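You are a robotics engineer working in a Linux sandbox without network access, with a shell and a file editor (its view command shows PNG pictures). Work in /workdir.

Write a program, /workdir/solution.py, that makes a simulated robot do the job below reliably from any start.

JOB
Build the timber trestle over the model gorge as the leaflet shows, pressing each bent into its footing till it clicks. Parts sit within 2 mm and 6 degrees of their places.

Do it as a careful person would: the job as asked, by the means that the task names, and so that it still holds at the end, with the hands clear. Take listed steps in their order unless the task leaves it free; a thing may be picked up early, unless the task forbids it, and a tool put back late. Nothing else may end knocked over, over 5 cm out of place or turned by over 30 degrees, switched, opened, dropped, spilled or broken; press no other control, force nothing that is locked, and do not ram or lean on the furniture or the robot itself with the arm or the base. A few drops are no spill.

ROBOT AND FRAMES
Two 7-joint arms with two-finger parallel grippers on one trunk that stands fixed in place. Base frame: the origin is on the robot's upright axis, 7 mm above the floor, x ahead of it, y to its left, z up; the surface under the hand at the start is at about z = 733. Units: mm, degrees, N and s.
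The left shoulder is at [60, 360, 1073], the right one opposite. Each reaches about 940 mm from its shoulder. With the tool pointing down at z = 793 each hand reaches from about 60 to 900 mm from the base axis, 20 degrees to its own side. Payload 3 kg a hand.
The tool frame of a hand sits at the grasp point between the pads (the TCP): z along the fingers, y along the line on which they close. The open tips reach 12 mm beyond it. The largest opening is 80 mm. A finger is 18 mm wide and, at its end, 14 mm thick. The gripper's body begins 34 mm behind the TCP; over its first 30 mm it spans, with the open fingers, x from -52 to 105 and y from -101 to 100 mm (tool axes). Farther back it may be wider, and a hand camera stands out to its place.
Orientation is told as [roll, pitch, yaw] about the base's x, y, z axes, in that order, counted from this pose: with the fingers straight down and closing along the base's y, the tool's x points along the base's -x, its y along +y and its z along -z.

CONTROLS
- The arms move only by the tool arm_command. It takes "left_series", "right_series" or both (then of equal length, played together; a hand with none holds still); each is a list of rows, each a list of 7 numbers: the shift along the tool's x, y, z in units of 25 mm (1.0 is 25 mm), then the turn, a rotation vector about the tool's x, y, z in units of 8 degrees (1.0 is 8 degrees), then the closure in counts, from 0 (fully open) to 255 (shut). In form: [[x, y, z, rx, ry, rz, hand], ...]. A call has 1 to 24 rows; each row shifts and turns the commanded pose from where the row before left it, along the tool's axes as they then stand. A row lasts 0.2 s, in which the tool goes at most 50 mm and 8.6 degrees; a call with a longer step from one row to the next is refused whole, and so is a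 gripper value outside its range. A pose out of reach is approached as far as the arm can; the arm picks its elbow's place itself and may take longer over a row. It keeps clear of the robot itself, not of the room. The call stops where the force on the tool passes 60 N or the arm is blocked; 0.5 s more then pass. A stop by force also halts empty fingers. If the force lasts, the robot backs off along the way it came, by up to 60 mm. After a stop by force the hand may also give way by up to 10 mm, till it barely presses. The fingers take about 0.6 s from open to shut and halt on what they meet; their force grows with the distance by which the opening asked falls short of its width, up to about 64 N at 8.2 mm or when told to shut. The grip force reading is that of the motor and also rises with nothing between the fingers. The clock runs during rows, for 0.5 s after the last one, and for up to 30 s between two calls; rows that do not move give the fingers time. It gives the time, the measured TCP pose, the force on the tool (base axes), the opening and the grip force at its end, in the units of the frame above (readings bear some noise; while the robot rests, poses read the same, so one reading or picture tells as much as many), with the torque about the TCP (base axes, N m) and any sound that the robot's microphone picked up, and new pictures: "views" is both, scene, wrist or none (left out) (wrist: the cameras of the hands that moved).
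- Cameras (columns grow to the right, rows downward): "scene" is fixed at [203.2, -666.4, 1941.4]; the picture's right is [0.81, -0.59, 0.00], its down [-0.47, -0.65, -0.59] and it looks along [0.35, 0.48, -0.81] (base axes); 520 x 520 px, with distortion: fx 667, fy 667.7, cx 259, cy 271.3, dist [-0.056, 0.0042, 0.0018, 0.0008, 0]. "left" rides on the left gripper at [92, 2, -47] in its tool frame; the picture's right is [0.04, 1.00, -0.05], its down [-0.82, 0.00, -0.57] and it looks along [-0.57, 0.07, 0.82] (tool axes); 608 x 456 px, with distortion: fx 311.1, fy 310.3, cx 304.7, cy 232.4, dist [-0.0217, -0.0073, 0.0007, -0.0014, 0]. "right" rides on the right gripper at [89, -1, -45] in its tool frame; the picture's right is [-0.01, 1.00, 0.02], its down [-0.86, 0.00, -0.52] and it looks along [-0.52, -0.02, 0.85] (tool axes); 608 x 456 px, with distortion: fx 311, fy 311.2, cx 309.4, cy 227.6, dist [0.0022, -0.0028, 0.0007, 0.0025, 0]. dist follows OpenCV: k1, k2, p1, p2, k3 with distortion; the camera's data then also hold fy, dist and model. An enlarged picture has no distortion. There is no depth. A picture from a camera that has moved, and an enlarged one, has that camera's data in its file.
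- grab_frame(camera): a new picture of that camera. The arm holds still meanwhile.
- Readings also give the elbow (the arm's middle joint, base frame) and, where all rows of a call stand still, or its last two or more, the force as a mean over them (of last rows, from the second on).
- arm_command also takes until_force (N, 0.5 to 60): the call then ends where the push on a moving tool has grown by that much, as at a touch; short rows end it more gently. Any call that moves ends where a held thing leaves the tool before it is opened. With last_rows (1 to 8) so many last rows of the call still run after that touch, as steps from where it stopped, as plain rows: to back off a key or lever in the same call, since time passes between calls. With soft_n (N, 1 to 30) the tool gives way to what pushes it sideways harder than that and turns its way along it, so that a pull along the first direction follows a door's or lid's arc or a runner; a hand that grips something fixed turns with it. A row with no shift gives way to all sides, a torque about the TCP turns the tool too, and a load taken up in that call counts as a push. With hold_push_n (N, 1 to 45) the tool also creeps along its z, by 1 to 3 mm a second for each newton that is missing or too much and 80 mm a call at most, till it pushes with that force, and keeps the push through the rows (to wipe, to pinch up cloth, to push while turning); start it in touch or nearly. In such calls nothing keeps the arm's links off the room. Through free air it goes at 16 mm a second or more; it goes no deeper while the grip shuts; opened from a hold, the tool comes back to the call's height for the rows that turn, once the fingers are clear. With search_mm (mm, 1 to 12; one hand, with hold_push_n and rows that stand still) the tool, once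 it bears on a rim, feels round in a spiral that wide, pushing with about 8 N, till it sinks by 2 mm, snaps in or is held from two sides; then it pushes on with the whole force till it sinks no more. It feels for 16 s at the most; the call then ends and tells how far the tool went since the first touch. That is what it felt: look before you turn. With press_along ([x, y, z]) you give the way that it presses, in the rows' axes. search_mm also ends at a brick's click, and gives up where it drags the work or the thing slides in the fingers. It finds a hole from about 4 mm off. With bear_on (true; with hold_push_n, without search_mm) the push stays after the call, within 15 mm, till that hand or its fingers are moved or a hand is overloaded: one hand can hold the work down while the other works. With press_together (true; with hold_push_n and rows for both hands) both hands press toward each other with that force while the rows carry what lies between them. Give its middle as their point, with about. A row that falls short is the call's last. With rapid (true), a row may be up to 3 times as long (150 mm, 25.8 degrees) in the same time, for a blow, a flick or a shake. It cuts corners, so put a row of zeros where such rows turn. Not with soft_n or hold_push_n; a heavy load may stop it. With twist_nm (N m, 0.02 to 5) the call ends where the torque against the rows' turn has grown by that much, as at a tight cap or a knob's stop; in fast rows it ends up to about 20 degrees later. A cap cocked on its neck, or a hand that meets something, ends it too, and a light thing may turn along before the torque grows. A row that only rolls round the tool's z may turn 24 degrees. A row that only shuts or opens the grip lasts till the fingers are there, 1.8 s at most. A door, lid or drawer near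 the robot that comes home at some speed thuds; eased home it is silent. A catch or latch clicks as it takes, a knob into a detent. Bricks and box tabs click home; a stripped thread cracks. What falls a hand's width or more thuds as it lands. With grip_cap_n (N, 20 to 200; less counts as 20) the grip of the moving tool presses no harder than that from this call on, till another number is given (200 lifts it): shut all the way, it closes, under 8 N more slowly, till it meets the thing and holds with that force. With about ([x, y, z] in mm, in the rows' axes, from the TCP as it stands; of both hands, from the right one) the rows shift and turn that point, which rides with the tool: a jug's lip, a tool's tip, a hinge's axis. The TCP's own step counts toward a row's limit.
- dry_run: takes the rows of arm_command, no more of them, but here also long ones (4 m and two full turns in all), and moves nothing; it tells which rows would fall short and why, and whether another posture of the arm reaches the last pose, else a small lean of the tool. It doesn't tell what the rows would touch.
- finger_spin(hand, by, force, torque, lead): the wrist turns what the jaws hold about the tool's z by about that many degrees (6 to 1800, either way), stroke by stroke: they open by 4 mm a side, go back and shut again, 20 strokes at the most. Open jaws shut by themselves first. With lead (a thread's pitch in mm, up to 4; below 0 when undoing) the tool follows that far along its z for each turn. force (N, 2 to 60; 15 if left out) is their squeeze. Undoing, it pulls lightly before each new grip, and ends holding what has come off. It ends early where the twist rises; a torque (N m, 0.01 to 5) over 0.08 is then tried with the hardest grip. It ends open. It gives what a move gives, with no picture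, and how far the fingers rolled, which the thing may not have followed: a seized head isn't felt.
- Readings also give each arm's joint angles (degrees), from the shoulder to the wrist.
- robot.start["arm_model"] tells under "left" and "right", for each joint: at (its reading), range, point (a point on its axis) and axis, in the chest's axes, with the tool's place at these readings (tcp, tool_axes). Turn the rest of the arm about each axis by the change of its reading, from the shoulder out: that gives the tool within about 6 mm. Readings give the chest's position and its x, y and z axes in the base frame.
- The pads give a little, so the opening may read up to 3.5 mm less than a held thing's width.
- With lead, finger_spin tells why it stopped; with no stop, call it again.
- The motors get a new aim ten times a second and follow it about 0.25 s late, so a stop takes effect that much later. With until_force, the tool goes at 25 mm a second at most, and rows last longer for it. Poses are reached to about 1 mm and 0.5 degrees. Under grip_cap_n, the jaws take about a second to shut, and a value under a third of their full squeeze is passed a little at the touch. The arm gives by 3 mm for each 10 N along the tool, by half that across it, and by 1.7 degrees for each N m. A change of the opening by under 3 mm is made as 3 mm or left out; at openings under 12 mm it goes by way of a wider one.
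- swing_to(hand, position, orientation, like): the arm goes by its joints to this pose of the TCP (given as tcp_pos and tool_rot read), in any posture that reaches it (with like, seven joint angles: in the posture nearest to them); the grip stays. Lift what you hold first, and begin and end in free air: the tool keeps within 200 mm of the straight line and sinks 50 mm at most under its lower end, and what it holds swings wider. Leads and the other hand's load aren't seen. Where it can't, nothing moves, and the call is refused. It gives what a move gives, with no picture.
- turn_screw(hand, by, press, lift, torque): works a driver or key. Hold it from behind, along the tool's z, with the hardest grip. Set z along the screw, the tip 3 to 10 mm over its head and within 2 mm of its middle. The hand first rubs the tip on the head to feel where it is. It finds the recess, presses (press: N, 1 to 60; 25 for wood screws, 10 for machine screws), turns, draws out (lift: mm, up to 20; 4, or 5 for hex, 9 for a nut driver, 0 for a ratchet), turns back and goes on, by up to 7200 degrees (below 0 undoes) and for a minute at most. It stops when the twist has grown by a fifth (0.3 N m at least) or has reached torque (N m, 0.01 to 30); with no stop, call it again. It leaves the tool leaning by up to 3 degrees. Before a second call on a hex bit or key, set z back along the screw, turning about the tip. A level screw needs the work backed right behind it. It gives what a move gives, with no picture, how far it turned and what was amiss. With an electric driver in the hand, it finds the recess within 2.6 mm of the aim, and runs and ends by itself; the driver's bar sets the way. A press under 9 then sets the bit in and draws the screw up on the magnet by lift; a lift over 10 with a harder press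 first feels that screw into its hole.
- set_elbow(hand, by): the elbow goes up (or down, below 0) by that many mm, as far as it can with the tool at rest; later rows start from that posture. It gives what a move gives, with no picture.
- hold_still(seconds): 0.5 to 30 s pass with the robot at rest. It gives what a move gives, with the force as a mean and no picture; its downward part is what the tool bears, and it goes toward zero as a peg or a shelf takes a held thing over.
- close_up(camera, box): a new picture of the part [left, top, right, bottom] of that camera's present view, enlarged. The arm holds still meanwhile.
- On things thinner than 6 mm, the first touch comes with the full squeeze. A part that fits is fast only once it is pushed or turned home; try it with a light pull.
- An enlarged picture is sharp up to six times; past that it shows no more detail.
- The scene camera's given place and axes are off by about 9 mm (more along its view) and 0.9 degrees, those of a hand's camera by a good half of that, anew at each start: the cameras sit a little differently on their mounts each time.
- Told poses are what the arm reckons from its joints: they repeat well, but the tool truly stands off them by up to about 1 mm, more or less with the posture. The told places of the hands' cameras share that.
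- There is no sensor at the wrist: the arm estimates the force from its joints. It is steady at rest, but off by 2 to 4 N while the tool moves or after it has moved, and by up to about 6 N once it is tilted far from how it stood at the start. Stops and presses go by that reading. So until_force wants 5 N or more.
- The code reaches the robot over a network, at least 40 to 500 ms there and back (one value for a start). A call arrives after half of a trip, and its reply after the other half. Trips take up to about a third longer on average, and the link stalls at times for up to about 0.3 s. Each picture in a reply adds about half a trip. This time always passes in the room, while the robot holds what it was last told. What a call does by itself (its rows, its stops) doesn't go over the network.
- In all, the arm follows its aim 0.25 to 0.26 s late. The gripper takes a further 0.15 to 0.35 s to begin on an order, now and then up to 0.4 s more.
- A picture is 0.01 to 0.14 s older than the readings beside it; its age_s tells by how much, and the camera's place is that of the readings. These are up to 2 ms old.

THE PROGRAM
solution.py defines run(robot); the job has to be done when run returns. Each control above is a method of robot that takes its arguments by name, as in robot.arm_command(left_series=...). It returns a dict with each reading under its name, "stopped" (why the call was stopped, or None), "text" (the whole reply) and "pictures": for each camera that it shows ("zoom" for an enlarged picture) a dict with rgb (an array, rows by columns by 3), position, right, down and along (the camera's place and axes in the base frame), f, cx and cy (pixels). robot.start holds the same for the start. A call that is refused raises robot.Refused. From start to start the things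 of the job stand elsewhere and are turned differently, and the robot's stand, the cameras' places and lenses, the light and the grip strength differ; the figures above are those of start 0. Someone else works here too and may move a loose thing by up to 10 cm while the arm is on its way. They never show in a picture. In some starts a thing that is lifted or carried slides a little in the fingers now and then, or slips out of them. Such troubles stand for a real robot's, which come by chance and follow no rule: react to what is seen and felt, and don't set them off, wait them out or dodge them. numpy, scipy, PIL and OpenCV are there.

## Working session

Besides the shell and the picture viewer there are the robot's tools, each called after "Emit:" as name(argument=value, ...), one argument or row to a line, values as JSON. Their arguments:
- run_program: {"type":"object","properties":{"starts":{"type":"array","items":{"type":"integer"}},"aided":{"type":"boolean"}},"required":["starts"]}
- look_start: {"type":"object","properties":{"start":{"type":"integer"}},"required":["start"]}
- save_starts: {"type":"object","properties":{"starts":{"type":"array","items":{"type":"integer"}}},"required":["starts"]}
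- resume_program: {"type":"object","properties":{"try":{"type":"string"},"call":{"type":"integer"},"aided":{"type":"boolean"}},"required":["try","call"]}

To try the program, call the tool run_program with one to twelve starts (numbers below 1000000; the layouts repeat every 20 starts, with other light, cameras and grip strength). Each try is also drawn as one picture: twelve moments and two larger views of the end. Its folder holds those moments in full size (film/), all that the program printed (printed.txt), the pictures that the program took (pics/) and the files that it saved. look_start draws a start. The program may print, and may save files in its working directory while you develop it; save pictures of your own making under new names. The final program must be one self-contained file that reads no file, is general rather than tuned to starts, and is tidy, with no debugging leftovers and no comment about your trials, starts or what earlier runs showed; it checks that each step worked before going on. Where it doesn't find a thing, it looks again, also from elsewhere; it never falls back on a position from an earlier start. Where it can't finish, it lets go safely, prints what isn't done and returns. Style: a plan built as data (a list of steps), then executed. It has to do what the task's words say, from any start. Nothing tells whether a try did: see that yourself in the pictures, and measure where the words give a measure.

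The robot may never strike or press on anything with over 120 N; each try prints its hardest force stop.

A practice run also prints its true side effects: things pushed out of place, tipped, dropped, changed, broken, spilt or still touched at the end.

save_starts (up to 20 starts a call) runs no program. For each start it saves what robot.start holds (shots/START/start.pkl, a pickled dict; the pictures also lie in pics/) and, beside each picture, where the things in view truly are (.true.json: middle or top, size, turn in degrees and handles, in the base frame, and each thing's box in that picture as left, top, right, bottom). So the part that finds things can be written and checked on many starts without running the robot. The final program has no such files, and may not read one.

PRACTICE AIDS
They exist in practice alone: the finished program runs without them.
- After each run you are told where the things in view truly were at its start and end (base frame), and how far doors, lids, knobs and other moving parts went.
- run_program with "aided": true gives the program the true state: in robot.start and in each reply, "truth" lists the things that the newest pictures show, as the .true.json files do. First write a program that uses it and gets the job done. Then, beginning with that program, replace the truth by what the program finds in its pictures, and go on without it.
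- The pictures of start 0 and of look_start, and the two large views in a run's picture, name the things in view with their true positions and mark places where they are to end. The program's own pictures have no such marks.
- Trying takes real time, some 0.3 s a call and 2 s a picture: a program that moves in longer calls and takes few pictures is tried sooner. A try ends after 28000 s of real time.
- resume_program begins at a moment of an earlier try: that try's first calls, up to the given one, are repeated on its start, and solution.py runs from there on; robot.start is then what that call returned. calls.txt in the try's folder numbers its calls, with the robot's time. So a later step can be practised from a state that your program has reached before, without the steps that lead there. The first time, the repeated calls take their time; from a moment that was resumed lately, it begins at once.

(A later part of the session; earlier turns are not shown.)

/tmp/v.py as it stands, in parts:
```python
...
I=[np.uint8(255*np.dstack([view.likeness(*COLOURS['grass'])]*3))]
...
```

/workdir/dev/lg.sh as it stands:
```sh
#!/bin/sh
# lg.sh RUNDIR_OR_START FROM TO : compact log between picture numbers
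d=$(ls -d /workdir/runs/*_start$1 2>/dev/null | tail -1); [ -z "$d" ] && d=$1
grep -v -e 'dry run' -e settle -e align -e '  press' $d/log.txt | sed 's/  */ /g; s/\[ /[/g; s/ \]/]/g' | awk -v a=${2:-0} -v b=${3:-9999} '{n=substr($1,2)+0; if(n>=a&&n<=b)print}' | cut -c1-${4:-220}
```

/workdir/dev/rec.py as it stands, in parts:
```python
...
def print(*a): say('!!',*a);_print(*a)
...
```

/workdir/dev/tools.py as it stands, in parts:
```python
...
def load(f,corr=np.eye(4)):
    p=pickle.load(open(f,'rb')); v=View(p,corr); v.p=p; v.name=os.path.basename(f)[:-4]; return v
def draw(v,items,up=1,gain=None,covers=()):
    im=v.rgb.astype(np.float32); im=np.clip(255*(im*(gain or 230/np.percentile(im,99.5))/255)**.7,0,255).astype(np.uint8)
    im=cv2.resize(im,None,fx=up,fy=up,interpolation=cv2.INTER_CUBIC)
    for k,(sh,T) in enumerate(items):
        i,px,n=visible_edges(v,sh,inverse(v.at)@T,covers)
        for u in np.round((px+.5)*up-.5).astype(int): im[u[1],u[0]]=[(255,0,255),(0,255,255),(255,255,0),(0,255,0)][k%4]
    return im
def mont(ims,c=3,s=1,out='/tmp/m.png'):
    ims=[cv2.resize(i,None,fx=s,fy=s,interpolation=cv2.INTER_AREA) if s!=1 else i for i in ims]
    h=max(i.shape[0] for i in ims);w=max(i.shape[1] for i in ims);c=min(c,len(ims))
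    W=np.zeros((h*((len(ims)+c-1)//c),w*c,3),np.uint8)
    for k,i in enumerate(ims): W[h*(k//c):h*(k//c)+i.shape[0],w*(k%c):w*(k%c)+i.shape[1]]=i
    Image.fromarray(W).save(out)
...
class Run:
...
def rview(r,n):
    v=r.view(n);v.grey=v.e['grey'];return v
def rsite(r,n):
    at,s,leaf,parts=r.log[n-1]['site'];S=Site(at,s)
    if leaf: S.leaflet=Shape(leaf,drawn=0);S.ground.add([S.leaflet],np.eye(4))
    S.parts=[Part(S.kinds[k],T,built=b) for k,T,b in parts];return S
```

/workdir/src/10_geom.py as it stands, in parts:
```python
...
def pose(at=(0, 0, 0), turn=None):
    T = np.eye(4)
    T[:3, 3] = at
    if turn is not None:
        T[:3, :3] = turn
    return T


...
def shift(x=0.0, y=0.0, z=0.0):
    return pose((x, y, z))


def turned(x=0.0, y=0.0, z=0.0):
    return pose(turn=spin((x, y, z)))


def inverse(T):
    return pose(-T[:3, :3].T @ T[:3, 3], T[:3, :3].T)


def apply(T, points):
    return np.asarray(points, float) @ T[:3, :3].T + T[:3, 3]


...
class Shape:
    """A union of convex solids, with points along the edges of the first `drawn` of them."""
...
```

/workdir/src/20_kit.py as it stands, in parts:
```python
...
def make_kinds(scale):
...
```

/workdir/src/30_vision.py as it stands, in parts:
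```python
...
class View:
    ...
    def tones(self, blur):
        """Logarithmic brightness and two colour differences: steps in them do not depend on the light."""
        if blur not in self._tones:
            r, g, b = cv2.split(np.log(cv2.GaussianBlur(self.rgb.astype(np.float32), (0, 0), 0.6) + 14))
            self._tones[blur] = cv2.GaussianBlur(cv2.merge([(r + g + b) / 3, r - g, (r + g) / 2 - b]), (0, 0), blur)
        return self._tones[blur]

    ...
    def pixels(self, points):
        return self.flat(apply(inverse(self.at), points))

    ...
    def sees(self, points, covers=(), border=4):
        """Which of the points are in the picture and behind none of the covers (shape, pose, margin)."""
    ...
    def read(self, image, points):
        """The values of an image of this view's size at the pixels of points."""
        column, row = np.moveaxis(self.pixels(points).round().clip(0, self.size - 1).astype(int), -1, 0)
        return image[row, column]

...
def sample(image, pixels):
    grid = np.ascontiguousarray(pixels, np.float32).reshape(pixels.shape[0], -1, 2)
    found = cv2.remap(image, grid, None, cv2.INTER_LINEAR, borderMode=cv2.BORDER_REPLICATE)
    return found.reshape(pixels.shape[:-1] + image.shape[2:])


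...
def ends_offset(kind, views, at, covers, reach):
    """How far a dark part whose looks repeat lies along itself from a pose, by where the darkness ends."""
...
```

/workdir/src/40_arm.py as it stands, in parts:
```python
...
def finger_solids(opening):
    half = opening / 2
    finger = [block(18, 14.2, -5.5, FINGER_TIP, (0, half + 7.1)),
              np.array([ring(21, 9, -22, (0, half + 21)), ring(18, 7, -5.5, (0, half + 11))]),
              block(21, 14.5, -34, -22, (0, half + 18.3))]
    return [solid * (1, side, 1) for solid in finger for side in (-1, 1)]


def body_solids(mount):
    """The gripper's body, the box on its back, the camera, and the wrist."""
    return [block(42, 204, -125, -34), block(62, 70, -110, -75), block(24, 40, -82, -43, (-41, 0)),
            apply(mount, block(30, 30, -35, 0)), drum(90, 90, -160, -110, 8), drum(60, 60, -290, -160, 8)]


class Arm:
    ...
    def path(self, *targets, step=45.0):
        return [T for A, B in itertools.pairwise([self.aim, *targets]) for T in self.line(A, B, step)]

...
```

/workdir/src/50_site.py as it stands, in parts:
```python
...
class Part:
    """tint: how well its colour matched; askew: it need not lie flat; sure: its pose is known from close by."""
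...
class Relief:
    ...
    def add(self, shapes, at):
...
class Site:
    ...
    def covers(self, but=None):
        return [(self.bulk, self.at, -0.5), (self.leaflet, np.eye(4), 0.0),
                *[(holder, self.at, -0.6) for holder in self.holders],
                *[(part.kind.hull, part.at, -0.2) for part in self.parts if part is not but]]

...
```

```bash
cd /workdir; for s in 1 3 7 10 12 14 16 18; do echo "== $s"; grep -h -e cpu -e unwind runs/020_start$s/log.txt | sed 's/  */ /g' | cut -c1-200 | tail -5; done; sh dev/lg.sh 12 55 200 230 | grep -v 'no route' | head -60
```

```text
== 1
[ 80 950] unwind left [ 330. 499. 1070.] [ -9. -48. -16. 159. -13. 68. -15.] [-28. -46. 0. 159. 0. 67. -27.] None
[165 1427] unwind right [ 331. -501. 1069.] [ 10. -54. -34. 157. -27. 74. -3.] [-28. -46. 0. 159. 0. 67. -28.] None
[168 1446] unwind left [ 329. 502. 1074.] [-10. -48. -16. 158. -13. 69. -16.] [-28. -46. 0. 159. 0. 67. -28.] None
[180 1513] unwind left [ 329. 499. 1072.] [ -9. -48. -16. 158. -13. 69. -16.] [-28. -46. 0. 159. 0. 67. -28.] None
[182 1526] cpu 201.196209354 most wound [48.4, 48.0]
== 3
[ 61 781] unwind left [ 330. 500. 1069.] [-10. -48. -16. 159. -13. 68. -16.] [-28. -46. 1. 159. 0. 67. -28.] None
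[ 87 1022] unwind right [ 329. -499. 1072.] [-145. 73. 132. 155. -46. 91. 17.] [-28. -46. 1. 159. 0. 67. -28.] None
[ 94 1093] unwind left [ 330. 500. 1070.] [ -2. -49. -22. 158. -18. 70. -11.] [-28. -46. 1. 159. 0. 67. -28.] None
[116 1217] unwind right [ 329. -498. 1071.] [-146. 73. 132. 155. -45. 90. 16.] [-28. -46. 1. 159. 0. 67. -28.] None
[179 1586] cpu 208.507279325 most wound [58.0, 131.8]
== 7
[ 69 966] unwind left [ 331. 500. 1070.] [ -3. -49. -22. 158. -17. 70. -12.] [-28. -46. 0. 159. 0. 67. -28.] None
[ 69 985] unwind right [ 330. -500. 1069.] [ 10. -54. -33. 158. -27. 74. -3.] [-28. -46. 1. 159. 0. 67. -28.] None
[111 1275] unwind right [ 330. -499. 1069.] [ 16. -58. -38. 157. -32. 77. 2.] [-28. -46. 0. 159. 1. 67. -28.] None
[152 1493] unwind right [ 330. -502. 1070.] [-11. -47. -15. 158. -12. 68. -17.] [-28. -46. 0. 159. 0. 67. -28.] None
[214 1897] cpu 280.912027316 most wound [46.8, 49.3]
== 10
[ 61 702] unwind left [ 325. 499. 1068.] [-45. -48. 15. 160. 13. 68. -39.] [-28. -46. 0. 159. 0. 67. -28.] None
[ 64 774] unwind right [ 332. -502. 1069.] [-147. 70. 132. 155. -44. 88. 14.] [-28. -46. 1. 159. 0. 67. -28.] None
[ 75 883] unwind left [ 331. 500. 1071.] [-57. -51. 26. 158. 21. 71. -47.] [-28. -46. 1. 159. 0. 67. -28.] None
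[246 1919] unwind right [ 329. -500. 1069.] [ 12. -56. -35. 158. -30. 75. -1.] [-28. -46. 1. 159. 0. 67. -28.] None
[248 1931] cpu 287.910927291 most wound [48.2, 131.9]
== 12
[ 0 2] unwind right [ 329. -500. 1070.] [ -7. -48. -18. 159. -14. 69. -15.] [-28. -46. 0. 159. 0. 67. -28.] None
[103 1309] unwind left [ 332. 500. 1072.] [ -2. -49. -22. 158. -18. 70. -11.] [-28. -46. 1. 159. 0. 67. -28.] None
[103 1309] cpu 178.020366711 most wound [40.4, 38.3]
== 14
[ 80 982] unwind right [ 330. -498. 1071.] [ -9. -48. -16. 159. -13. 68. -15.] [-28. -46. 1. 159. 0. 67. -28.] None
[107 1165] unwind right [ 330. -500. 1068.] [ 10. -54. -33. 158. -27. 74. -2.] [-28. -46. 1. 159. 0. 67. -28.] None
[503 3099] unwind left [ 330. 500. 1071.] [-58. -52. 27. 158. 22. 71. -48.] [-28. -46. 1. 159. 0. 66. -28.] None
[522 3200] unwind left [ 332. 501. 1072.] [ -1. -50. -24. 158. -19. 70. -10.] [-28. -46. 0. 159. 0. 67. -27.] None
[524 3210] cpu 670.251997102 most wound [135.7, 47.7]
== 16
[ 53 626] unwind right [ 330. -499. 1070.] [ -0. -50. -24. 158. -20. 70. -10.] [-28. -46. 0. 159. 0. 67. -28.] None
[ 63 725] unwind right [ 330. -501. 1069.] [ -9. -48. -17. 158. -13. 68. -16.] [-28. -46. 0. 159. 0. 67. -28.] None
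[ 70 782] unwind left [ 330. 500. 1069.] [ -2. -50. -23. 158. -18. 70. -11.] [-28. -46. 0. 159. 1. 67. -28.] None
[102 998] unwind right [ 329. -498. 1072.] [-59. -53. 29. 158. 23. 72. -48.] [-28. -46. 1. 159. 0. 67. -28.] None
[243 1910] cpu 333.259401088 most wound [47.2, 53.7]
== 18
[327 2228] unwind right [ 330. -501. 1069.] [-73. -59. 39. 157. 34. 78. -58.] [-28. -46. 0. 159. 1. 67. -28.] None
[329 2236] unwind right [ 329. -498. 1071.] [-60. -53. 29. 158. 24. 72. -49.] [-28. -46. 1. 159. 0. 67. -28.] None
[503 3400] unwind left [ 331. 501. 1068.] [-45. -47. 16. 159. 13. 68. -39.] [-28. -46. 1. 159. 1. 67. -28.] None
[534 3630] unwind right [ 328. -499. 1068.] [ 43. -83. -52. 154. -52. 99. 23.] [-28. -46. 0. 159. 0. 67. -28.] None
[534 3630] cpu 891.015348822 most wound [90.7, 131.4]
[55 630] in hand [0.06 -0.16 -0.15] [-1.32 -0.36 0.11] [0.47 0.69] [749, 509] off [-0.08 0.98 17.26] [1.22 -0.51 -0.32]
[57 642] slid 0 0.57
[57 648] in hand [-0.12 0.12 0.04] [0.26 0.2 0.04] [0.55 0.61] [744, 516] off [-0.76 -0.69 6.05] [-0.33 0.3 0.14]
[57 653] touch [0.31 -1.09 3.74] [0.27 -0.07 0.13] [1.1 -1.1 0.3] 0
[57 658] again [0.11 0.31 1.24] [0.37 -0.06 0.13] [0.2 -1.3 0.2] 0
[59 661] slid 2 0.63
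[59 664] in hand [-0.32 0.35 -0.59] [0.95 0.47 -0.12] [0.55 0.73] [654, 451] off [-0.11 -0.33 1.8] [-0.66 0.35 0.24]
[59 672] STEP press the medium bent on the right
[59 691] STEP fit the medium bent on the left
[59 691] GRASP medium bent left 1 from [720. 386. 775.] 0 [-0. -0. 22.] [0. -0. 3.] 7 12 to [724. 154. 771.] 0
[60 693] pregrasp 50 [0.06 0.01 0.05 0.25 -0.07 -0.04] 0.89
[60 697] closed [0.09 -0.14 -0.47] 6.4 7.4 [1.2 -0.8 1.6]
[60 703] watcher [-225.7 -239.06 278.49] [29.37 -11.86 42.72]
[62 715] in hand [-0.91 0.2 -0.34] [-0.76 -0.35 -0.04] [0.57 0.68] [696, 508] off [0.7 1.06 16.08] [1.07 -0.36 0.09]
[64 729] in hand [-0.16 -0.14 -0.07] [0.1 0.21 -0.05] [0.54 0.7] [692, 511] off [-0.04 -0.25 6.55] [-0.12 0.02 0.1]
[64 733] touch [0.76 0.05 1.37] [-0.15 0.06 0.07] [0.5 0. -0.2] 0
[66 744] in hand [0.3 0.25 0.3] [0.25 -0.13 0.09] [0.55 0.73] [621, 439] off [-0.03 -0.27 1.55] [-0.37 -0.12 0.01]
[66 753] STEP press the medium bent on the left
[66 781] ** MOVE left None [718.4 157. 862.] [723.91 154.47 884.] [0. 0. 3.31] [1.2 -0.8 -0.6] 0.0 [18.6, 39.2, -1.7, 92.8, 1.5, 48.9, 19.5] []
[66 781] STEP fit the short bent on the right
[66 782] GRASP short bent left 4 from [615. 356. 766.] 0 [0. -0. -5.] [0. -0. 3.] 7 8 to [732. 15. 790.] 0
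[67 785] pregrasp 50 [-1.26 0.59 -0.12 -0.02 -0.16 0.] 0.77
[67 791] closed [-0.23 0.01 0.3] 6.7 7.4 [-1.2 -0.3 -1.7]
[67 800] watcher [-126.38 -387.37 263.47] [31.18 -4.32 58.47]
[69 810] in hand [0.83 0.03 -0.16] [-0.05 0.04 -0.69] [0.45 0.64] [395, 392] off [-0.54 -0.05 16.45] [0.04 -0.18 0.83]
[71 826] in hand [-0.27 -0.07 -0.24] [0. 0.87 0.08] [0.54 0.69] [385, 388] off [-0.24 -0.44 6.6] [-0.01 0.69 -0.25]
[71 831] touch [0.93 -0.07 3.84] [-0.36 0.01 -0.21] [-0.8 -0.8 0.5] 0
[71 835] again [1.13 -0.37 3.84] [-0.26 0.02 -0.21] [-0.3 -1.1 1.4] 0
[73 846] in hand [-0.18 -0.4 -0.69] [-0.53 -0.39 0.02] [0.49 0.54] [387, 368] off [0.92 -0.74 4.64] [0.24 -0.33 -0.27]
[75 858] slid 0 0.6
[75 865] in hand [0.38 0.2 0.71] [0.48 0.43 -0.12] [0.53 0.67] [385, 385] off [-1.17 -0.18 5.54] [-0.92 0.41 -0.15]
[77 873] in hand [0.02 0.07 -0.1] [0.17 0.09 0.12] [0.59 0.73] [382, 384] off [-0.51 0.39 5.9] [-0.44 0.18 -0.29]
[77 878] touch [0.82 -0.6 3.83] [0.22 -0.13 0.28] [1.4 0.1 0.2] 0
[77 882] again [0.82 -0.4 3.63] [0.05 -0.64 0.18] [0.8 0.2 0.9] 0
[79 888] in hand [-0.06 -0.3 -0.71] [-0.52 -0.46 -0.32] [0.45 0.62] [369, 370] off [1.16 -0.23 4.42] [0.57 -1.06 0.55]
[81 903] in hand [0.17 0.01 -0.02] [0.68 0.34 0.1] [0.53 0.74] [396, 374] off [-0.3 -0.24 5.89] [-0.44 0.17 -0.06]
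[81 909] touch [0.11 -0.39 4.35] [-0.14 -0.26 -0.11] [-0.2 -0.4 1.6] 0
[81 914] again [1.01 -1.09 4.25] [-0.03 -0.46 -0.] [-0.2 -0.3 0.9] 0
[83 919] in hand [-0.27 -0.04 0.01] [-0.21 -0.25 0.72] [0.52 0.7] [376, 369] off [1.13 -0.94 4.55] [0.26 -0.72 -0.75]
[85 935] in hand [0.15 0.33 0.77] [0.17 0.27 0.16] [0.46 0.78] [397, 382] off [-0.46 0.1 5.4] [-0.09 0.04 -0.41]
[87 942] in hand [0.11 -0.06 0.09] [-0.19 0.04 -0.71] [0.56 0.75] [371, 392] off [-0.68 0.42 6.02] [0.08 0.08 0.83]
[87 946] touch [1.33 -0.66 3.59] [0.08 0.11 0.33] [2. -0.8 0.] 0
[87 950] again [0.43 -0.56 3.29] [0.01 -0.4 0.33] [0.1 -0.6 -0.5] 0
[89 957] in hand [0.21 -0.29 -0.3] [0.17 -0.33 1.41] [0.48 0.7] [377, 316] off [1.08 -0.76 3.72] [-0.1 -0.74 -1.08]
[91 972] in hand [-0.36 0.34 0.25] [-0.11 0.37 -1.28] [0.49 0.67] [370, 390] off [-0.12 0.3 5.92] [0.28 0.24 1.09]
[93 979] in hand [0.03 0.06 0.06] [-0.07 -0.03 -0.17] [0.57 0.71] [378, 385] off [-0.53 0.31 6.09] [-0.13 0.07 0.24]
[93 982] touch [0.55 -0.04 3.68] [-0.11 0.1 0.26] [0.5 -1.2 0.2] 0
[93 986] again [0.75 -0.44 3.58] [-0.19 -0.41 0.26] [1. -1.6 0.5] 0
[95 990] in hand [-0.16 -0.28 -1.3] [-0.3 -0.05 0.04] [0.52 0.68] [368, 367] off [0.06 -0.68 4.57] [0.15 -0.49 0.23]
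[97 1000] slid 0 0.62
[97 1006] in hand [0.19 0.18 0.17] [0.04 -0.02 -0.09] [0.55 0.68] [368, 377] off [-0.52 -0.18 6.31] [-0.05 -0.01 0.32]
[97 1012] touch [1. -0.14 4.71] [-0.04 -0.27 -0.08] [0.7 1. -0.5] 0
[97 1016] again [1.2 -0.44 4.71] [-0.04 -0.27 -0.08] [0.4 -0.7 0.5] 0
[99 1021] in hand [0.05 -0.26 0.19] [-0.12 -0.02 -0.04] [0.64 0.7] [370, 372] off [1.11 0.05 4.64] [0.08 -0.3 -0.1]
[101 1034] in hand [0.03 0.12 -0.03] [-0.06 -0.15 -0.06] [0.58 0.62] [382, 377] off [-0.12 0.17 6.2] [-0.03 0.04 -0.03]
[101 1041] touch [0.93 -0.78 4.74] [-0.07 0.06 0.02] [0. -1.6 0.3] 0
[101 1044] again [1.03 -0.78 4.84] [-0.07 0.06 -0.08] [-0.6 -0.3 1.7] 0
[103 1053] in hand [-0.16 -0.14 -0.15] [0.25 0.23 0.22] [0.55 0.69] [382, 368] off [0.8 -1.38 4.95] [-0.28 0.27 -0.25]
[103 1059] !! Setback (fit the short bent on the right): it does not go in.
[103 1078] !! Setback (fit the short bent on the right): the left arm has no way there.
```

```bash
cd /workdir; n=$(grep -n 'STEP fit the track' runs/020_start14/log.txt | head -1); echo $n; sh dev/lg.sh 14 0 999 200 | awk '/STEP fit the track/{f=1} f' | grep -v 'no route' | head -48; grep 'no route' runs/020_start12/log.txt | head -8;  grep 'no route' runs/020_start12/log.txt | tail -4
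```

```text
296:[134 1289] STEP fit the track in the middle
[134 1289] STEP fit the track in the middle
[137 1308] found track[501, 0, 742]L0:0.82 platf[571, 27, 746]L102:0.65
[137 1310] GRASP track left 16 from [501. 0. 742.] 0 [0. -0. -89.] [0. 0. -89.] 31 12 to [738. 7. 838.] 0
[138 1313] pregrasp 50 [-0.02 -0.01 0.1 0.02 -0. -0.] 0.85
[138 1317] closed [-0.51 -0.22 -0.13] 29.5 30.8 [-0.3 1.8 0.7]
[138 1323] watcher [-277.39 -224.44 436.81] [15.51 -8.97 37.05]
[141 1330] in hand [0.76 0.28 -0.35] [0.07 -0.15 -0.02] [0.85 0.73 0.7] [34, 425, 237] off [0.32 -0. 25.38] [0.1 -0.04 0.06]
[144 1347] in hand [-10.17 -0.31 -0.2] [-0.13 -0.17 0.15] [0.12 0.63 0.75] [34, 457, 238] off [-0.31 -10.83 5.17] [-0.08 -0.19 -0.07]
[147 1365] in hand [5.39 0.47 -0.05] [-0.15 0.15 -0.12] [0.7 0.6 0.69] [57, 429, 227] off [0.88 5.49 4.53] [0.06 -0.32 0.04]
[150 1385] slid 24 0.66
[150 1385] in hand [2.83 -0.19 0.17] [0.08 -0.1 0.12] [0.66 0.63 0.72] [45, 429, 230] off [-0.33 2.89 4.87] [-0.35 0.4 -0.05]
[150 1396] touch [-0.29 -0.52 0.29] [0.03 -0.24 0.04] [1.8 0.9 0.6] 0
[153 1403] in hand [-10.06 -0.05 -0.17] [0.3 0.04 -0.03] [0.69 0.59 0.77] [39, 459, 235] off [-0.25 -10.66 0.61] [-0.01 0.1 0.01]
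[156 1422] in hand [4.14 -0.08 -0.01] [-0.23 0.02 -0.05] [0.7 0.56 0.71] [57, 429, 220] off [-0.37 4.29 5.01] [0.02 -0.09 0.02]
[159 1434] in hand [3.86 0.13 -0.09] [0.04 -0.01 -0.] [0.74 0.63 0.72] [50, 429, 230] off [-0.28 4.37 4.79] [0.03 -0.06 0.04]
[162 1445] in hand [-11.26 -0.31 0.11] [-0.1 -0.03 0.03] [0.28 0.6 0.77] [43, 459, 232] off [-0.16 -11.66 4.68] [-0.02 -0.19 -0.47]
[165 1454] slid 6 0.61
[165 1459] slid 28 0.66
[165 1459] in hand [12.08 0.35 0.19] [-0.01 0.12 -0.1] [0.82 0.62 0.68] [68, 415, 220] off [0.11 11.86 4.63] [-0.32 -0.02 0.1]
[165 1468] touch [0. -0.16 2.73] [0.17 0.16 -0.2] [0.7 0.9 0.8] 0
[165 1475] again [0.4 -0.26 2.63] [0.18 -0.14 -0.11] [0.5 1.2 0.4] 0
[168 1485] in hand [-10.63 -0.19 -0.45] [0.42 -0.07 0.05] [0.68 0.57 0.74] [41, 459, 229] off [0.52 -11.19 2.92] [0.02 0.26 -0.24]
[171 1517] in hand [7.68 0.14 0.3] [-0.46 0.1 -0.06] [0.72 0.6 0.68] [64, 423, 221] off [-0.02 7.4 4.46] [0.11 -0.27 -0.22]
[174 1527] in hand [4.52 -0.02 -0.31] [0.15 -0.08 0.07] [0.67 0.65 0.7] [48, 429, 227] off [0.12 4.3 5.2] [0.02 -0.1 -0.28]
[177 1545] in hand [-11.67 -0.24 0.11] [0.1 -0.08 0.06] [0.13 0.57 0.72] [38, 459, 232] off [-0.35 -11.58 4.43] [-0.05 -0. -0.33]
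[180 1563] in hand [6.68 0.15 0.21] [-0.31 0.17 -0.14] [0.68 0.58 0.7] [62, 423, 223] off [0.1 6.59 4.57] [0.14 -0.33 0.29]
[180 1572] touch [0.04 -0.08 2.91] [0.2 0.16 -0.08] [1.2 1.4 0.9] 0
[180 1579] again [0.34 -0.28 2.91] [0.21 -0.04 -0.08] [0.9 1.2 1.] 0
[183 1585] in hand [5.54 -0.19 -0.08] [0.39 -0.14 0.12] [0.74 0.69 0.68] [50, 429, 226] off [0.33 4.81 2.87] [-0.06 0.31 -0.23]
[186 1603] in hand [-11.2 0.04 0.11] [-0.11 0.03 -0.02] [0.15 0.63 0.71] [34, 459, 235] off [0.33 -11. 5.46] [-0.19 -0.28 0.29]
[189 1616] in hand [4.5 0.2 -0.02] [-0.37 -0.03 -0.] [0.69 0.56 0.71] [59, 429, 221] off [0.23 4.07 5.36] [-0.19 -0.62 -0.23]
[192 1626] in hand [4.95 -0.13 0.09] [0.12 0.04 -0.02] [0.67 0.63 0.72] [48, 427, 229] off [0.2 4.23 5.15] [0.01 -0.04 0.29]
[195 1637] slid 24 0.66
[195 1637] in hand [1.71 0.01 -0.34] [0.13 -0.05 0.03] [0.13 0.67 0.72] [39, 434, 230] off [-0.64 1.69 5.29] [-0.03 0.09 -0.24]
[195 1645] touch [-0.04 0.11 0.89] [0.06 0.02 0.01] [0.3 0.3 1.6] 0
[195 1650] again [-0.04 0.01 0.89] [0.06 0.02 0.01] [0. 0.4 1.3] 0
[198 1658] in hand [-10.52 -0.07 0.01] [-0.12 0.08 0.06] [0.67 0.59 0.72] [36, 459, 237] off [0.71 -10.61 0.46] [0.04 -0.1 -0.11]
[201 1675] in hand [4.6 0.15 0.14] [-0.17 0.06 -0.05] [0.6 0.58 0.71] [58, 429, 226] off [-0.19 4.51 4.] [0.1 -0.24 -0.05]
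[204 1685] in hand [3.95 -0.1 0.09] [0.26 0.09 -0.02] [0.65 0.63 0.74] [48, 429, 231] off [-0.07 4.11 4.81] [-0.28 0.17 -0.03]
[207 1698] in hand [-11.03 -0.22 -0.16] [-0.36 -0.18 0.08] [0.46 0.58 0.7] [39, 459, 232] off [-0.4 -11.06 5.15] [-0.46 -0.2 -0.12]
[210 1710] in hand [7.76 0.15 0.11] [0.15 0.2 -0.09] [0.67 0.61 0.69] [64, 423, 222] off [0.45 7.42 4.3] [0.21 -0.21 -0.03]
[210 1720] touch [0.21 -0.43 2.92] [0.21 -0.2 0.13] [0. 0.5 1.7] 0
[210 1728] again [0.41 -0.43 2.92] [0.22 -0.4 0.13] [0.5 0.7 1.8] 0
[213 1733] in hand [5.09 0.03 -0.08] [0.37 -0.14 0.06] [0.71 0.71 0.72] [48, 429, 227] off [-0.33 4.76 2.88] [0.04 -0.06 0.06]
[216 1753] in hand [-11.55 -0.22 -0.01] [-0.57 0.02 -0.01] [0.44 0.57 0.69] [36, 459, 236] off [0.29 -11.41 4.49] [0.06 -0.64 0.08]
[219 1765] in hand [6.28 0.06 0.18] [0.16 0.04 -0.01] [0.85 0.61 0.67] [62, 423, 223] off [0.44 6.03 5.11] [-0.05 0.41 0.09]
[222 1776] in hand [5.1 0.22 0.08] [0.22 -0.02 -0.01] [0.57 0.64 0.71] [47, 429, 230] off [0.04 4.46 4.55] [-0.24 0.16 0.07]
[225 1786] in hand [-11.5 -0.14 -0.13] [-0.1 0. -0.] [0.7 0.62 0.74] [37, 459, 237] off [-0.26 -11.69 5.32] [0.03 -0.1 -0.25]
[  1    9]      no route left 1074 [760. 151. 947.] 21
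[103 1061]      no route left 879 [ 560. -280.  799.] 1
[103 1061]      no route left 919 [ 560. -280.  799.] 1
[103 1061]      no route left 879 [ 560. -280.  799.] 1
[103 1062]      no route left 879 [ 561. -279.  798.] 1
[103 1062]      no route left 919 [ 561. -279.  798.] 1
[103 1062]      no route left 879 [ 561. -279.  798.] 1
[103 1063]      no route left 879 [ 560. -279.  798.] 1
[103 1302]      no route left 879 [ 561. -280.  798.] 1
[103 1302]      no route left 879 [ 561. -280.  798.] 1
[103 1303]      no route left 919 [ 561. -280.  798.] 1
[103 1303]      no route left 879 [ 561. -280.  798.] 1
```

```bash
cd /workdir; sh dev/lg.sh 18 0 999 200 | awk '/STEP fit the track/{f=1} f' | grep -v 'no route' | head -30; cat dev/tr.py dev/ov.py
```

```text
[128 1116] STEP fit the track in the middle
[131 1133] found track[531, 164, 737]L0:0.79 platf[608, 284, 742]L1:0.70
[131 1139] GRASP track right 15 from [531. 164. 737.] 0 [-0. 0. 92.] [0. 0. 92.] 30 12 to [738. -76. 833.] 0
[132 1144] pregrasp 50 [0.01 0.01 0.24 -0. -0. 0.01] 0.87
[132 1149] closed [0.16 -0.56 -0.09] 29.4 30.5 [1.9 -1.6 -1.5]
[132 1156] watcher [-309.33 277.97 353.85] [-24.39 -20.44 -37.61]
[135 1164] in hand [0.28 -0.13 -0.28] [0.36 0.41 0.05] [0.68 0.62 0.69] [421, 22, 190] off [-0.41 -0.78 24.56] [-0.12 -0.71 -0.07]
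[138 1174] slid 1 0.64
[138 1179] in hand [-2.86 0.05 0.11] [-0.14 -0. 0.01] [0.6 1. 0.71] [427, 20, 189] off [-0.55 2.62 4.48] [0.34 0.35 -0.09]
[141 1193] in hand [0.71 0.13 -0.21] [0.04 0.01 0.04] [0.6 0.9 0.7] [421, 26, 189] off [-0.44 -1.52 4.58] [0.1 -0.14 -0.11]
[144 1207] in hand [-2.84 -0. 0.06] [0.01 -0. 0.05] [0.6 0.86 0.71] [427, 25, 189] off [0.31 2.33 4.53] [-0.09 0.51 -0.15]
[144 1216] touch [0.16 0.21 2.43] [-0.32 -0.08 0.15] [0.3 0.2 0.1] 0
[144 1223] again [0.96 0.21 2.73] [-0.21 -0.38 0.15] [1.1 1.4 -0.7] 0
[147 1232] in hand [2.85 -0.18 -0.11] [-0.15 0.09 0.04] [0.6 0.44 0.73] [415, 29, 188] off [0.99 -2.97 2.79] [-0.23 -0.11 0.09]
[150 1251] slid 2 0.65
[150 1256] in hand [-2.87 -0.09 0.35] [0.16 0.06 -0.01] [0.62 0.71 0.72] [428, 25, 191] off [-0.1 2.54 4.94] [-0.03 -0.26 0.09]
[153 1269] in hand [3. 0.16 -0.1] [-0.13 -0.03 0.04] [0.58 0.89 0.71] [415, 31, 189] off [-0.51 -2.75 4.9] [0.22 0.31 0.07]
[156 1282] in hand [-0.24 0.12 -0.12] [0.13 -0.03 0.] [0.64 0.71 0.69] [421, 25, 189] off [-0.09 -0.12 5.01] [0.24 0.16 0.05]
[156 1289] touch [0.25 0.66 -0.02] [-0.32 0.01 -0.03] [2.8 2.1 -0.9] 0
[159 1297] in hand [-2.86 -0.08 -0.24] [-0.12 -0.13 0.04] [0.62 0.67 0.71] [428, 22, 188] off [-0.04 3.53 0.26] [-0.19 0.23 -0.03]
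[162 1322] in hand [3.41 0. 0.01] [0.25 -0.03 -0.06] [0.57 0.89 0.7] [415, 30, 187] off [0.3 -3.26 4.43] [-0.15 0.01 -0.02]
[165 1335] slid 3 0.65
[165 1341] in hand [-3.3 -0.15 0.24] [-0.04 0.02 0.04] [0.62 1. 0.69] [427, 23, 188] off [0.19 3.31 4.28] [-0.19 0.03 -0.04]
[168 1358] in hand [3.12 0.29 -0.1] [0.09 0.01 0.04] [0.61 0.62 0.71] [414, 28, 190] off [-0.14 -2.91 5.09] [-0.18 -0.07 -0.08]
[171 1376] in hand [-2.01 -0.19 -0.07] [-0.17 0.04 0.01] [0.57 1. 0.69] [424, 24, 190] off [-0.25 2.04 4.63] [0.23 0.26 -0.06]
[171 1386] touch [0.11 0.1 2.56] [-0.21 -0.29 -0.1] [-0.5 0.9 -0.4] 0
[171 1393] again [0.31 0.2 2.46] [-0.21 -0.29 -0.1] [0. 0.3 -0.2] 0
[174 1397] in hand [-0.68 -0.03 0.13] [-0.15 -0.01 0.04] [0.65 1. 0.7] [422, 27, 191] off [0.32 0.56 2.67] [-0.15 -0.02 -0.1]
[177 1416] in hand [2.42 0.05 0.22] [0.08 0.06 -0.04] [0.58 0.4 0.69] [418, 32, 189] off [0.23 -3.01 4.98] [-0.04 -0.11 -0.08]
[180 1429] in hand [-1.58 0.12 -0.44] [0.19 -0.03 -0.] [0.56 0.88 0.68] [426, 24, 190] off [-0.35 1.86 4.82] [-0.01 -0.28 -0.07]
"tr.py START name n... : truth of things whose name contains `name` at those pictures, with the tool pose"
exec(open('/workdir/dev/tools.py').read())
r=Run(int(sys.argv[1]) if sys.argv[1].isdigit() else sys.argv[1])
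for n in map(int,sys.argv[3:]):
    e=r.log[n-1]
    print(n,e['arm'],e['at'][:3,3],round(heading(e['at']@DOWN)),round(e['opening'],1),*[f"| {t.get('centre')} y{t.get('yaw')} z{t.get('foot_top_z')} {({k:v for k,v in t.items() if k not in ('name','centre','yaw','foot_top_z','box','size','camera','top','box_px','seen','picture')})}" for t in uniq(e['truth'] or []) if sys.argv[2] in t['name']])
"ov.py START cols scale n... : recorded views with their best fits (negative n: plain)"
exec(open('/workdir/dev/tools.py').read())
r=Run(int(sys.argv[1]) if sys.argv[1].isdigit() else sys.argv[1]);I=[];S=rsite(r,len(r.log))
shapes={round(s.radius,3):s for s in [S.gorge]+[k.shape for k in S.kinds.values()]}
for n in map(int,sys.argv[4:]):
    v=rview(r,abs(n));items=[]
    for rad,T,sc in sorted(v.e['fits'],key=lambda f:-f[2]) if n>0 else []:
        sh=shapes.get(round(rad,3))
        if sh and sc>.3 and all(s is not sh or np.linalg.norm(apply(v.at@T-U,sh.middle))>15 for s,U in items): items.append((sh,v.at@T))
    im=draw(v,items);cv2.putText(im,str(abs(n)),(5,25),0,.8,(255,0,0),2);I.append(im)
mont(I,int(sys.argv[2]),float(sys.argv[3]))
```

```bash
cd /workdir; python3 dev/ov.py 14 3 0.8 -139 -140 -141 -142 -143 -144; cp /tmp/m.png /tmp/m14.png; python3 dev/ov.py 18 3 0.8 -136 -137 -138 -139 -140 -141; python3 dev/tr.py 14 track 141 144 147 150 153; python3 dev/tr.py 18 track 135 138 141 144 147 156 159
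```

```text
141 left [738.12  12.24 877.25] -89 29.5 | [738.0, 6.0, 868.0] y-89.0 z[864.0, 872.0] {'tilt': 0}
144 left [737.56  11.64 856.86] -89 29.5 | [737.0, 5.0, 848.0] y-89.0 z[844.0, 852.0] {'tilt': 0}
147 left [738.33  22.52 856.18] -89 29.5 | [738.0, 16.0, 847.0] y-89.0 z[843.0, 851.0] {'tilt': 0}
150 left [737.56  17.19 856.63] -89 29.5 | [737.0, 11.0, 847.0] y-89.0 z[842.0, 852.0] {'tilt': 1}
153 left [737.39  13.63 852.29] -89 29.5 | [737.0, 7.0, 843.0] y-89.0 z[839.0, 847.0] {'tilt': 0}
135 right [737.21 -69.98 870.7 ] 92 29.4 | [738.0, -77.0, 862.0] y-88.0 z[858.0, 867.0] {'tilt': 1}
138 right [737.47 -69.55 850.75] 92 29.4 | [738.0, -76.0, 842.0] y-88.0 z[836.0, 848.0] {'tilt': 1}
141 right [737.57 -72.91 850.62] 92 29.4 | [738.0, -80.0, 842.0] y-88.0 z[837.0, 847.0] {'tilt': 1}
144 right [738.58 -71.85 850.6 ] 92 29.4 | [739.0, -79.0, 842.0] y-88.0 z[837.0, 847.0] {'tilt': 0}
147 right [738.81 -74.27 848.76] 92 29.4 | [740.0, -81.0, 840.0] y-88.0 z[836.0, 845.0] {'tilt': 0}
156 right [737.99 -71.64 851.15] 92 29.4 | [739.0, -78.0, 843.0] y-88.0 z[837.0, 848.0] {'tilt': 1}
159 right [738.1  -70.74 846.11] 92 29.4 | [739.0, -78.0, 838.0] y-88.0 z[834.0, 842.0] {'tilt': 0}
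```

View /tmp/m14.png

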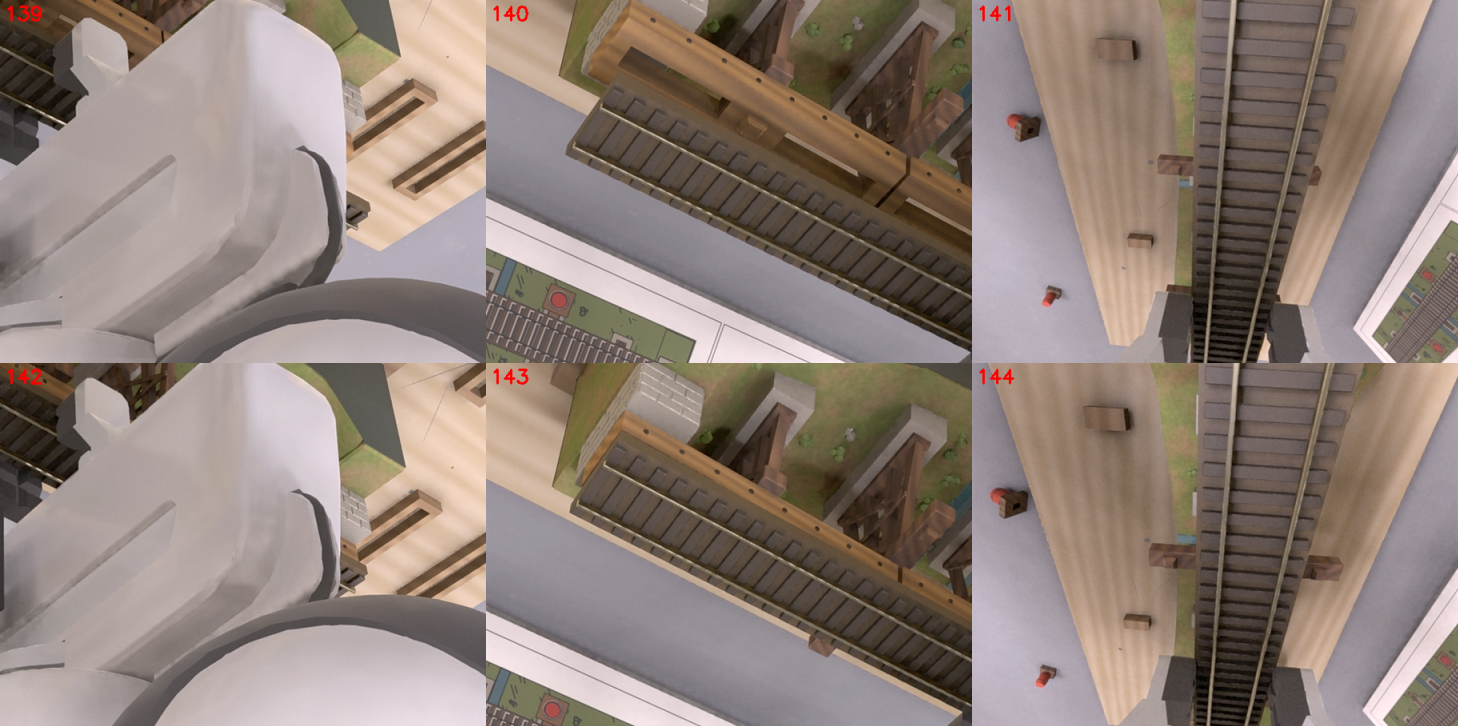

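View /tmp/m.png

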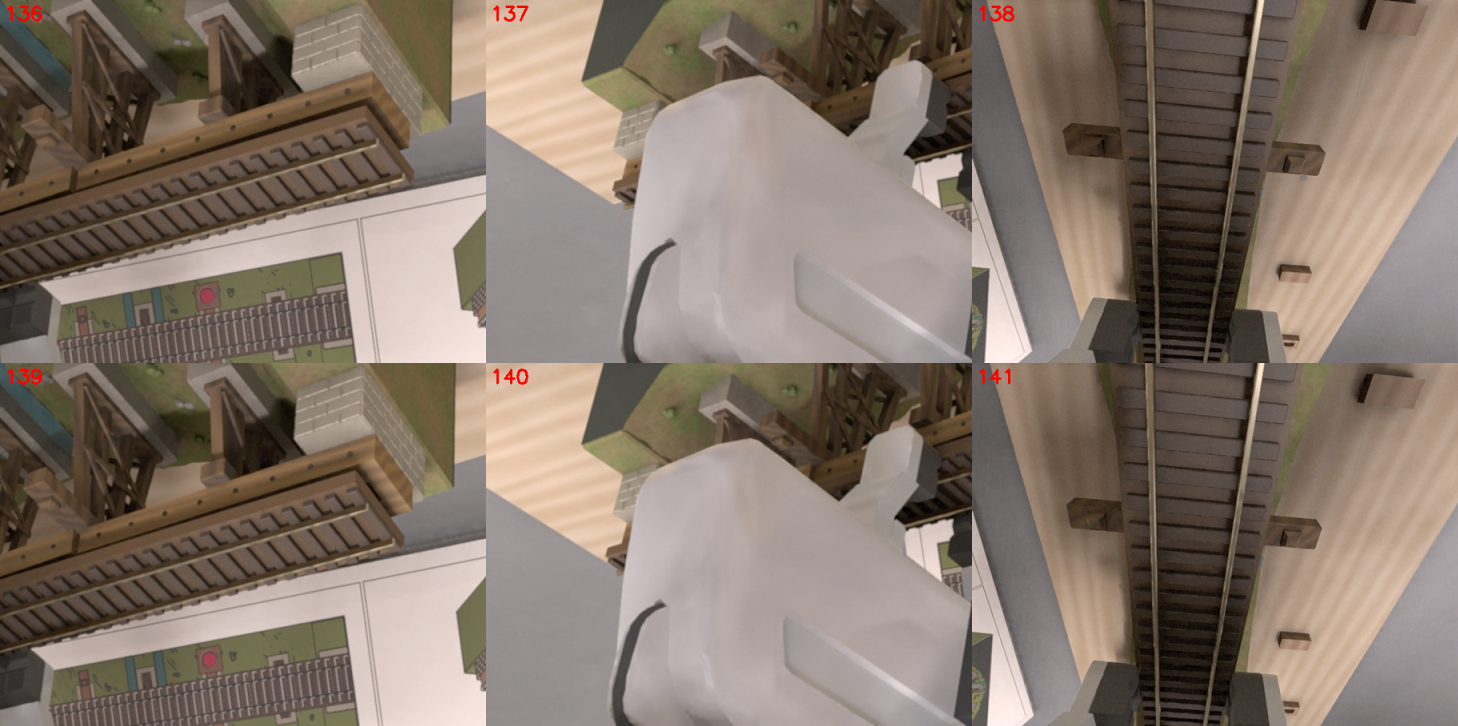

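```bash
cd /workdir; cat > dev/t30.py <<'EOF'
"collect single views of the track with a pose near the truth"
exec(open('/workdir/dev/tools.py').read())
D=[]
for d in sorted(glob.glob('/workdir/runs/0[12][890]_start*')):
    if not os.path.exists(d+'/log.pkl') or '/010_' in d: continue
    r=Run(d);S=None;k=0
    for n,e in enumerate(r.log,1):
        if not e.get('site') or not e['site'][2] or not e.get('truth'): continue
        t=[t for t in e['truth'] if t['name']=='bridge track']
        if not t or t[0]['tilt']>3: continue
        t=t[0];at,s,leaf,parts=e['site']
        if S is None:
            S=rsite(r,n);g=[x for ee in r.log[:n] for x in ee['truth'] or [] if x['name']=='model gorge'][-1];off=at[:3,3]-(*g['centre'][:2],g['foot_top_z'][0])
        S.at=at;S.parts=[Part(S.kinds[kk],T,built=b) for kk,T,b in parts if kk!='track']
        K=S.kinds['track'];T=pose(np.add(t['centre'],off))@turned(z=t['yaw']+90)@pose(-K.shape.middle)
        fits=[f for f in e['fits'] if abs(f[0]-K.shape.radius)<1e-3 and f[2]>.45]
        if not fits: continue
        v=rview(r,n)
        fits=[(f[2],v.at@f[1]) for f in fits if np.linalg.norm((v.at@f[1]-T)[:3,3])<15]
        if not fits: continue
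        F=max(fits,key=lambda f:f[0])[1];F=F@shift(y=(inverse(F)@T)[1,3])
        cov=S.covers()
        for m in (n,n+1):
            if m<len(r.log) and r.log[m]['arm']!=e['arm'] and np.linalg.norm(r.log[m]['at'][:3,3]-F[:3,3])<160 and F[2,3]>at[2,3]+50:
                o=r.log[m];cov=cov+[(Shape(finger_solids(o['opening'])+body_solids(inverse(o['at'])@o['told']),drawn=0),o['at'],1.5)];break
        ends=[v.sees(apply(F,[(x,side*(K.shape.high[1]+y),8) for x in(-8,8) for y in (-8,8)]),cov).mean() for side in(-1,1)]
        k+=1
        if max(ends)>.9 and (k<45 or k%5==0): D.append((d,n,s,F,cov,v.f/np.linalg.norm(F[:3,3]-v.at[:3,3]),F[2,3]>at[2,3]+50))
    print(d[-12:],len(D),end='; ')
pickle.dump([(d,n,s,F,[(sh.solids,a,g) for sh,a,g in cov],z,up) for d,n,s,F,cov,z,up in D],open('/tmp/trk.pkl','wb'))
EOF
time python3 dev/t30.py
```

```text
s/018_start0 30; s/018_start2 68; s/018_start5 86; s/018_start7 96; s/019_start1 132; /019_start10 168; /019_start12 168; /019_start13 178; /019_start14 188; /019_start16 212; /019_start18 222; s/019_start3 245; s/019_start4 270; s/019_start7 280; s/019_start8 304; s/019_start9 304; s/020_start1 336; /020_start10 353; /020_start12 363; /020_start14 409; /020_start16 437; /020_start18 479; s/020_start3 504; s/020_start7 530; 
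real	0m42.582s
user	0m44.607s
sys	0m1.244s
```

```bash
cd /workdir; cat > dev/t31.py <<'EOF'
"compare estimators of the track's end on single views"
exec(open('/workdir/dev/tools.py').read())
def rails_offset(kind, views, at, covers, reach, side_at=2.4, mode=0):
    half, top = kind.shape.high[1:]
    offsets = np.arange(-reach - 8, reach + 8.1, 0.5)
    support = -np.abs(offsets) / 20
    for view, side, rail in itertools.product(views, (-1, 1), kind.shape.solids[1:3]):
        x = rail[..., 0].mean()
        points = apply(at, [(x + dx, side * half + y, top) for y in offsets for dx in (-side_at, side_at, -0.6, 0, 0.6)])
        light = np.where(view.sees(points, covers), sample(view.tones(0.7), view.pixels(points)[None])[0, :, 0], np.nan).reshape(-1, 5)
        ridge = light[:, 2:].max(1) - (light[:, :2].max(1) if mode&1 else light[:, :2].mean(1))
        if np.isnan(ridge).all(): continue
        usual = max(np.nanpercentile(ridge, 75), 0.1) if mode&2 else 0.2
        support += side * np.cumsum(np.nan_to_num(np.clip(ridge / usual, 0, 1) - 0.5))
    return offsets[support.argmax()]
D=pickle.load(open('/tmp/trk.pkl','rb'));R={};KK={};out=[]
for d,n,s,F,cov,z,up in D:
    if d not in R: R={d:Run(d)};K=make_kinds(s)['track']
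    v=rview(R[d],n);cov=[(Shape(so,drawn=0),a,g) for so,a,g in cov]
    G=F@shift(y=5)
    out.append([z,up,5+ends_offset(K,[v],G,cov,20),*[5+rails_offset(K,[v],G,cov,20,sa,m) for sa in (2,2.8) for m in range(4)]])
out=np.array(out);np.save('/tmp/trk.npy',out)
for name,m in (('far',out[:,0]<1.6),('mid',(out[:,0]>=1.6)&(out[:,1]==0)),('on trestle',(out[:,0]>=1.6)&(out[:,1]==1))):
    e=np.abs(out[m,2:]);print(name,m.sum(),'>2.5:',(e>2.5).sum(0),'>5:',(e>5).sum(0),'med',np.median(e,0))
EOF
time python3 dev/t31.py
```

```text
far 323 >2.5: [ 49 188 177 159 164 185 179 170 161] >5: [ 11 107  89  67  74 114  92  78  71] med [1.  3.5 3.5 2.5 3.  3.5 3.5 3.  2.5]
mid 24 >2.5: [ 1 23 22 22 22 23 22 22 22] >5: [ 1 13 15 19 19 13 14 20 20] med [0.5  5.75 5.75 6.   6.   5.75 5.75 6.   6.  ]
on trestle 183 >2.5: [50 40 42 31 46 61 51 36 64] >5: [23 23 12 11 23 35 12 15 49] med [1.  0.5 0.5 0.5 0.5 1.  0.5 0.5 1. ]
real	0m54.901s
user	0m55.895s
sys	0m0.655s
```

```bash
cd /workdir; cat > dev/t32.py <<'EOF'
"unrolled strips of the track's ends"
exec(open('/workdir/dev/tools.py').read())
D=pickle.load(open('/tmp/trk.pkl','rb'));out=np.load('/tmp/trk.npy');I=[];seen={}
for (d,n,s,F,cov,z,up),o in zip(D,out):
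    cls=0 if z<1.6 else 1+int(up)
    if abs(o[5])<=2.5 and abs(o[2])<=2.5 or (d,cls) in seen or cls==0 and z<1.05: continue
    seen[d,cls]=1
    v=rview(Run(d),n);cov=[(Shape(so,drawn=0),a,g) for so,a,g in cov];half=149.5*s
    side=max((-1,1),key=lambda side:v.sees(apply(F,[(x,side*(half+y),8) for x in(-8,8) for y in (-8,8)]),cov).mean())
    P=np.array([[(x,side*(half+y),8.2*s) for y in np.arange(-36,24,.25)] for x in np.arange(-20,20,.25)])
    im=sample(draw(v,[]),v.pixels(apply(F,P)));im[:6,144]=(255,0,255);cv2.putText(im,f'{d[-9:]} {n} {z:.1f} {o[2]:.0f} {o[5]:.0f}',(2,155),0,.45,(255,0,0),1);I.append((cls,im))
I.sort(key=lambda x:-x[0]);mont([i for _,i in I][:36],6)
EOF
python3 dev/t32.py
```

```text
(no output)
```

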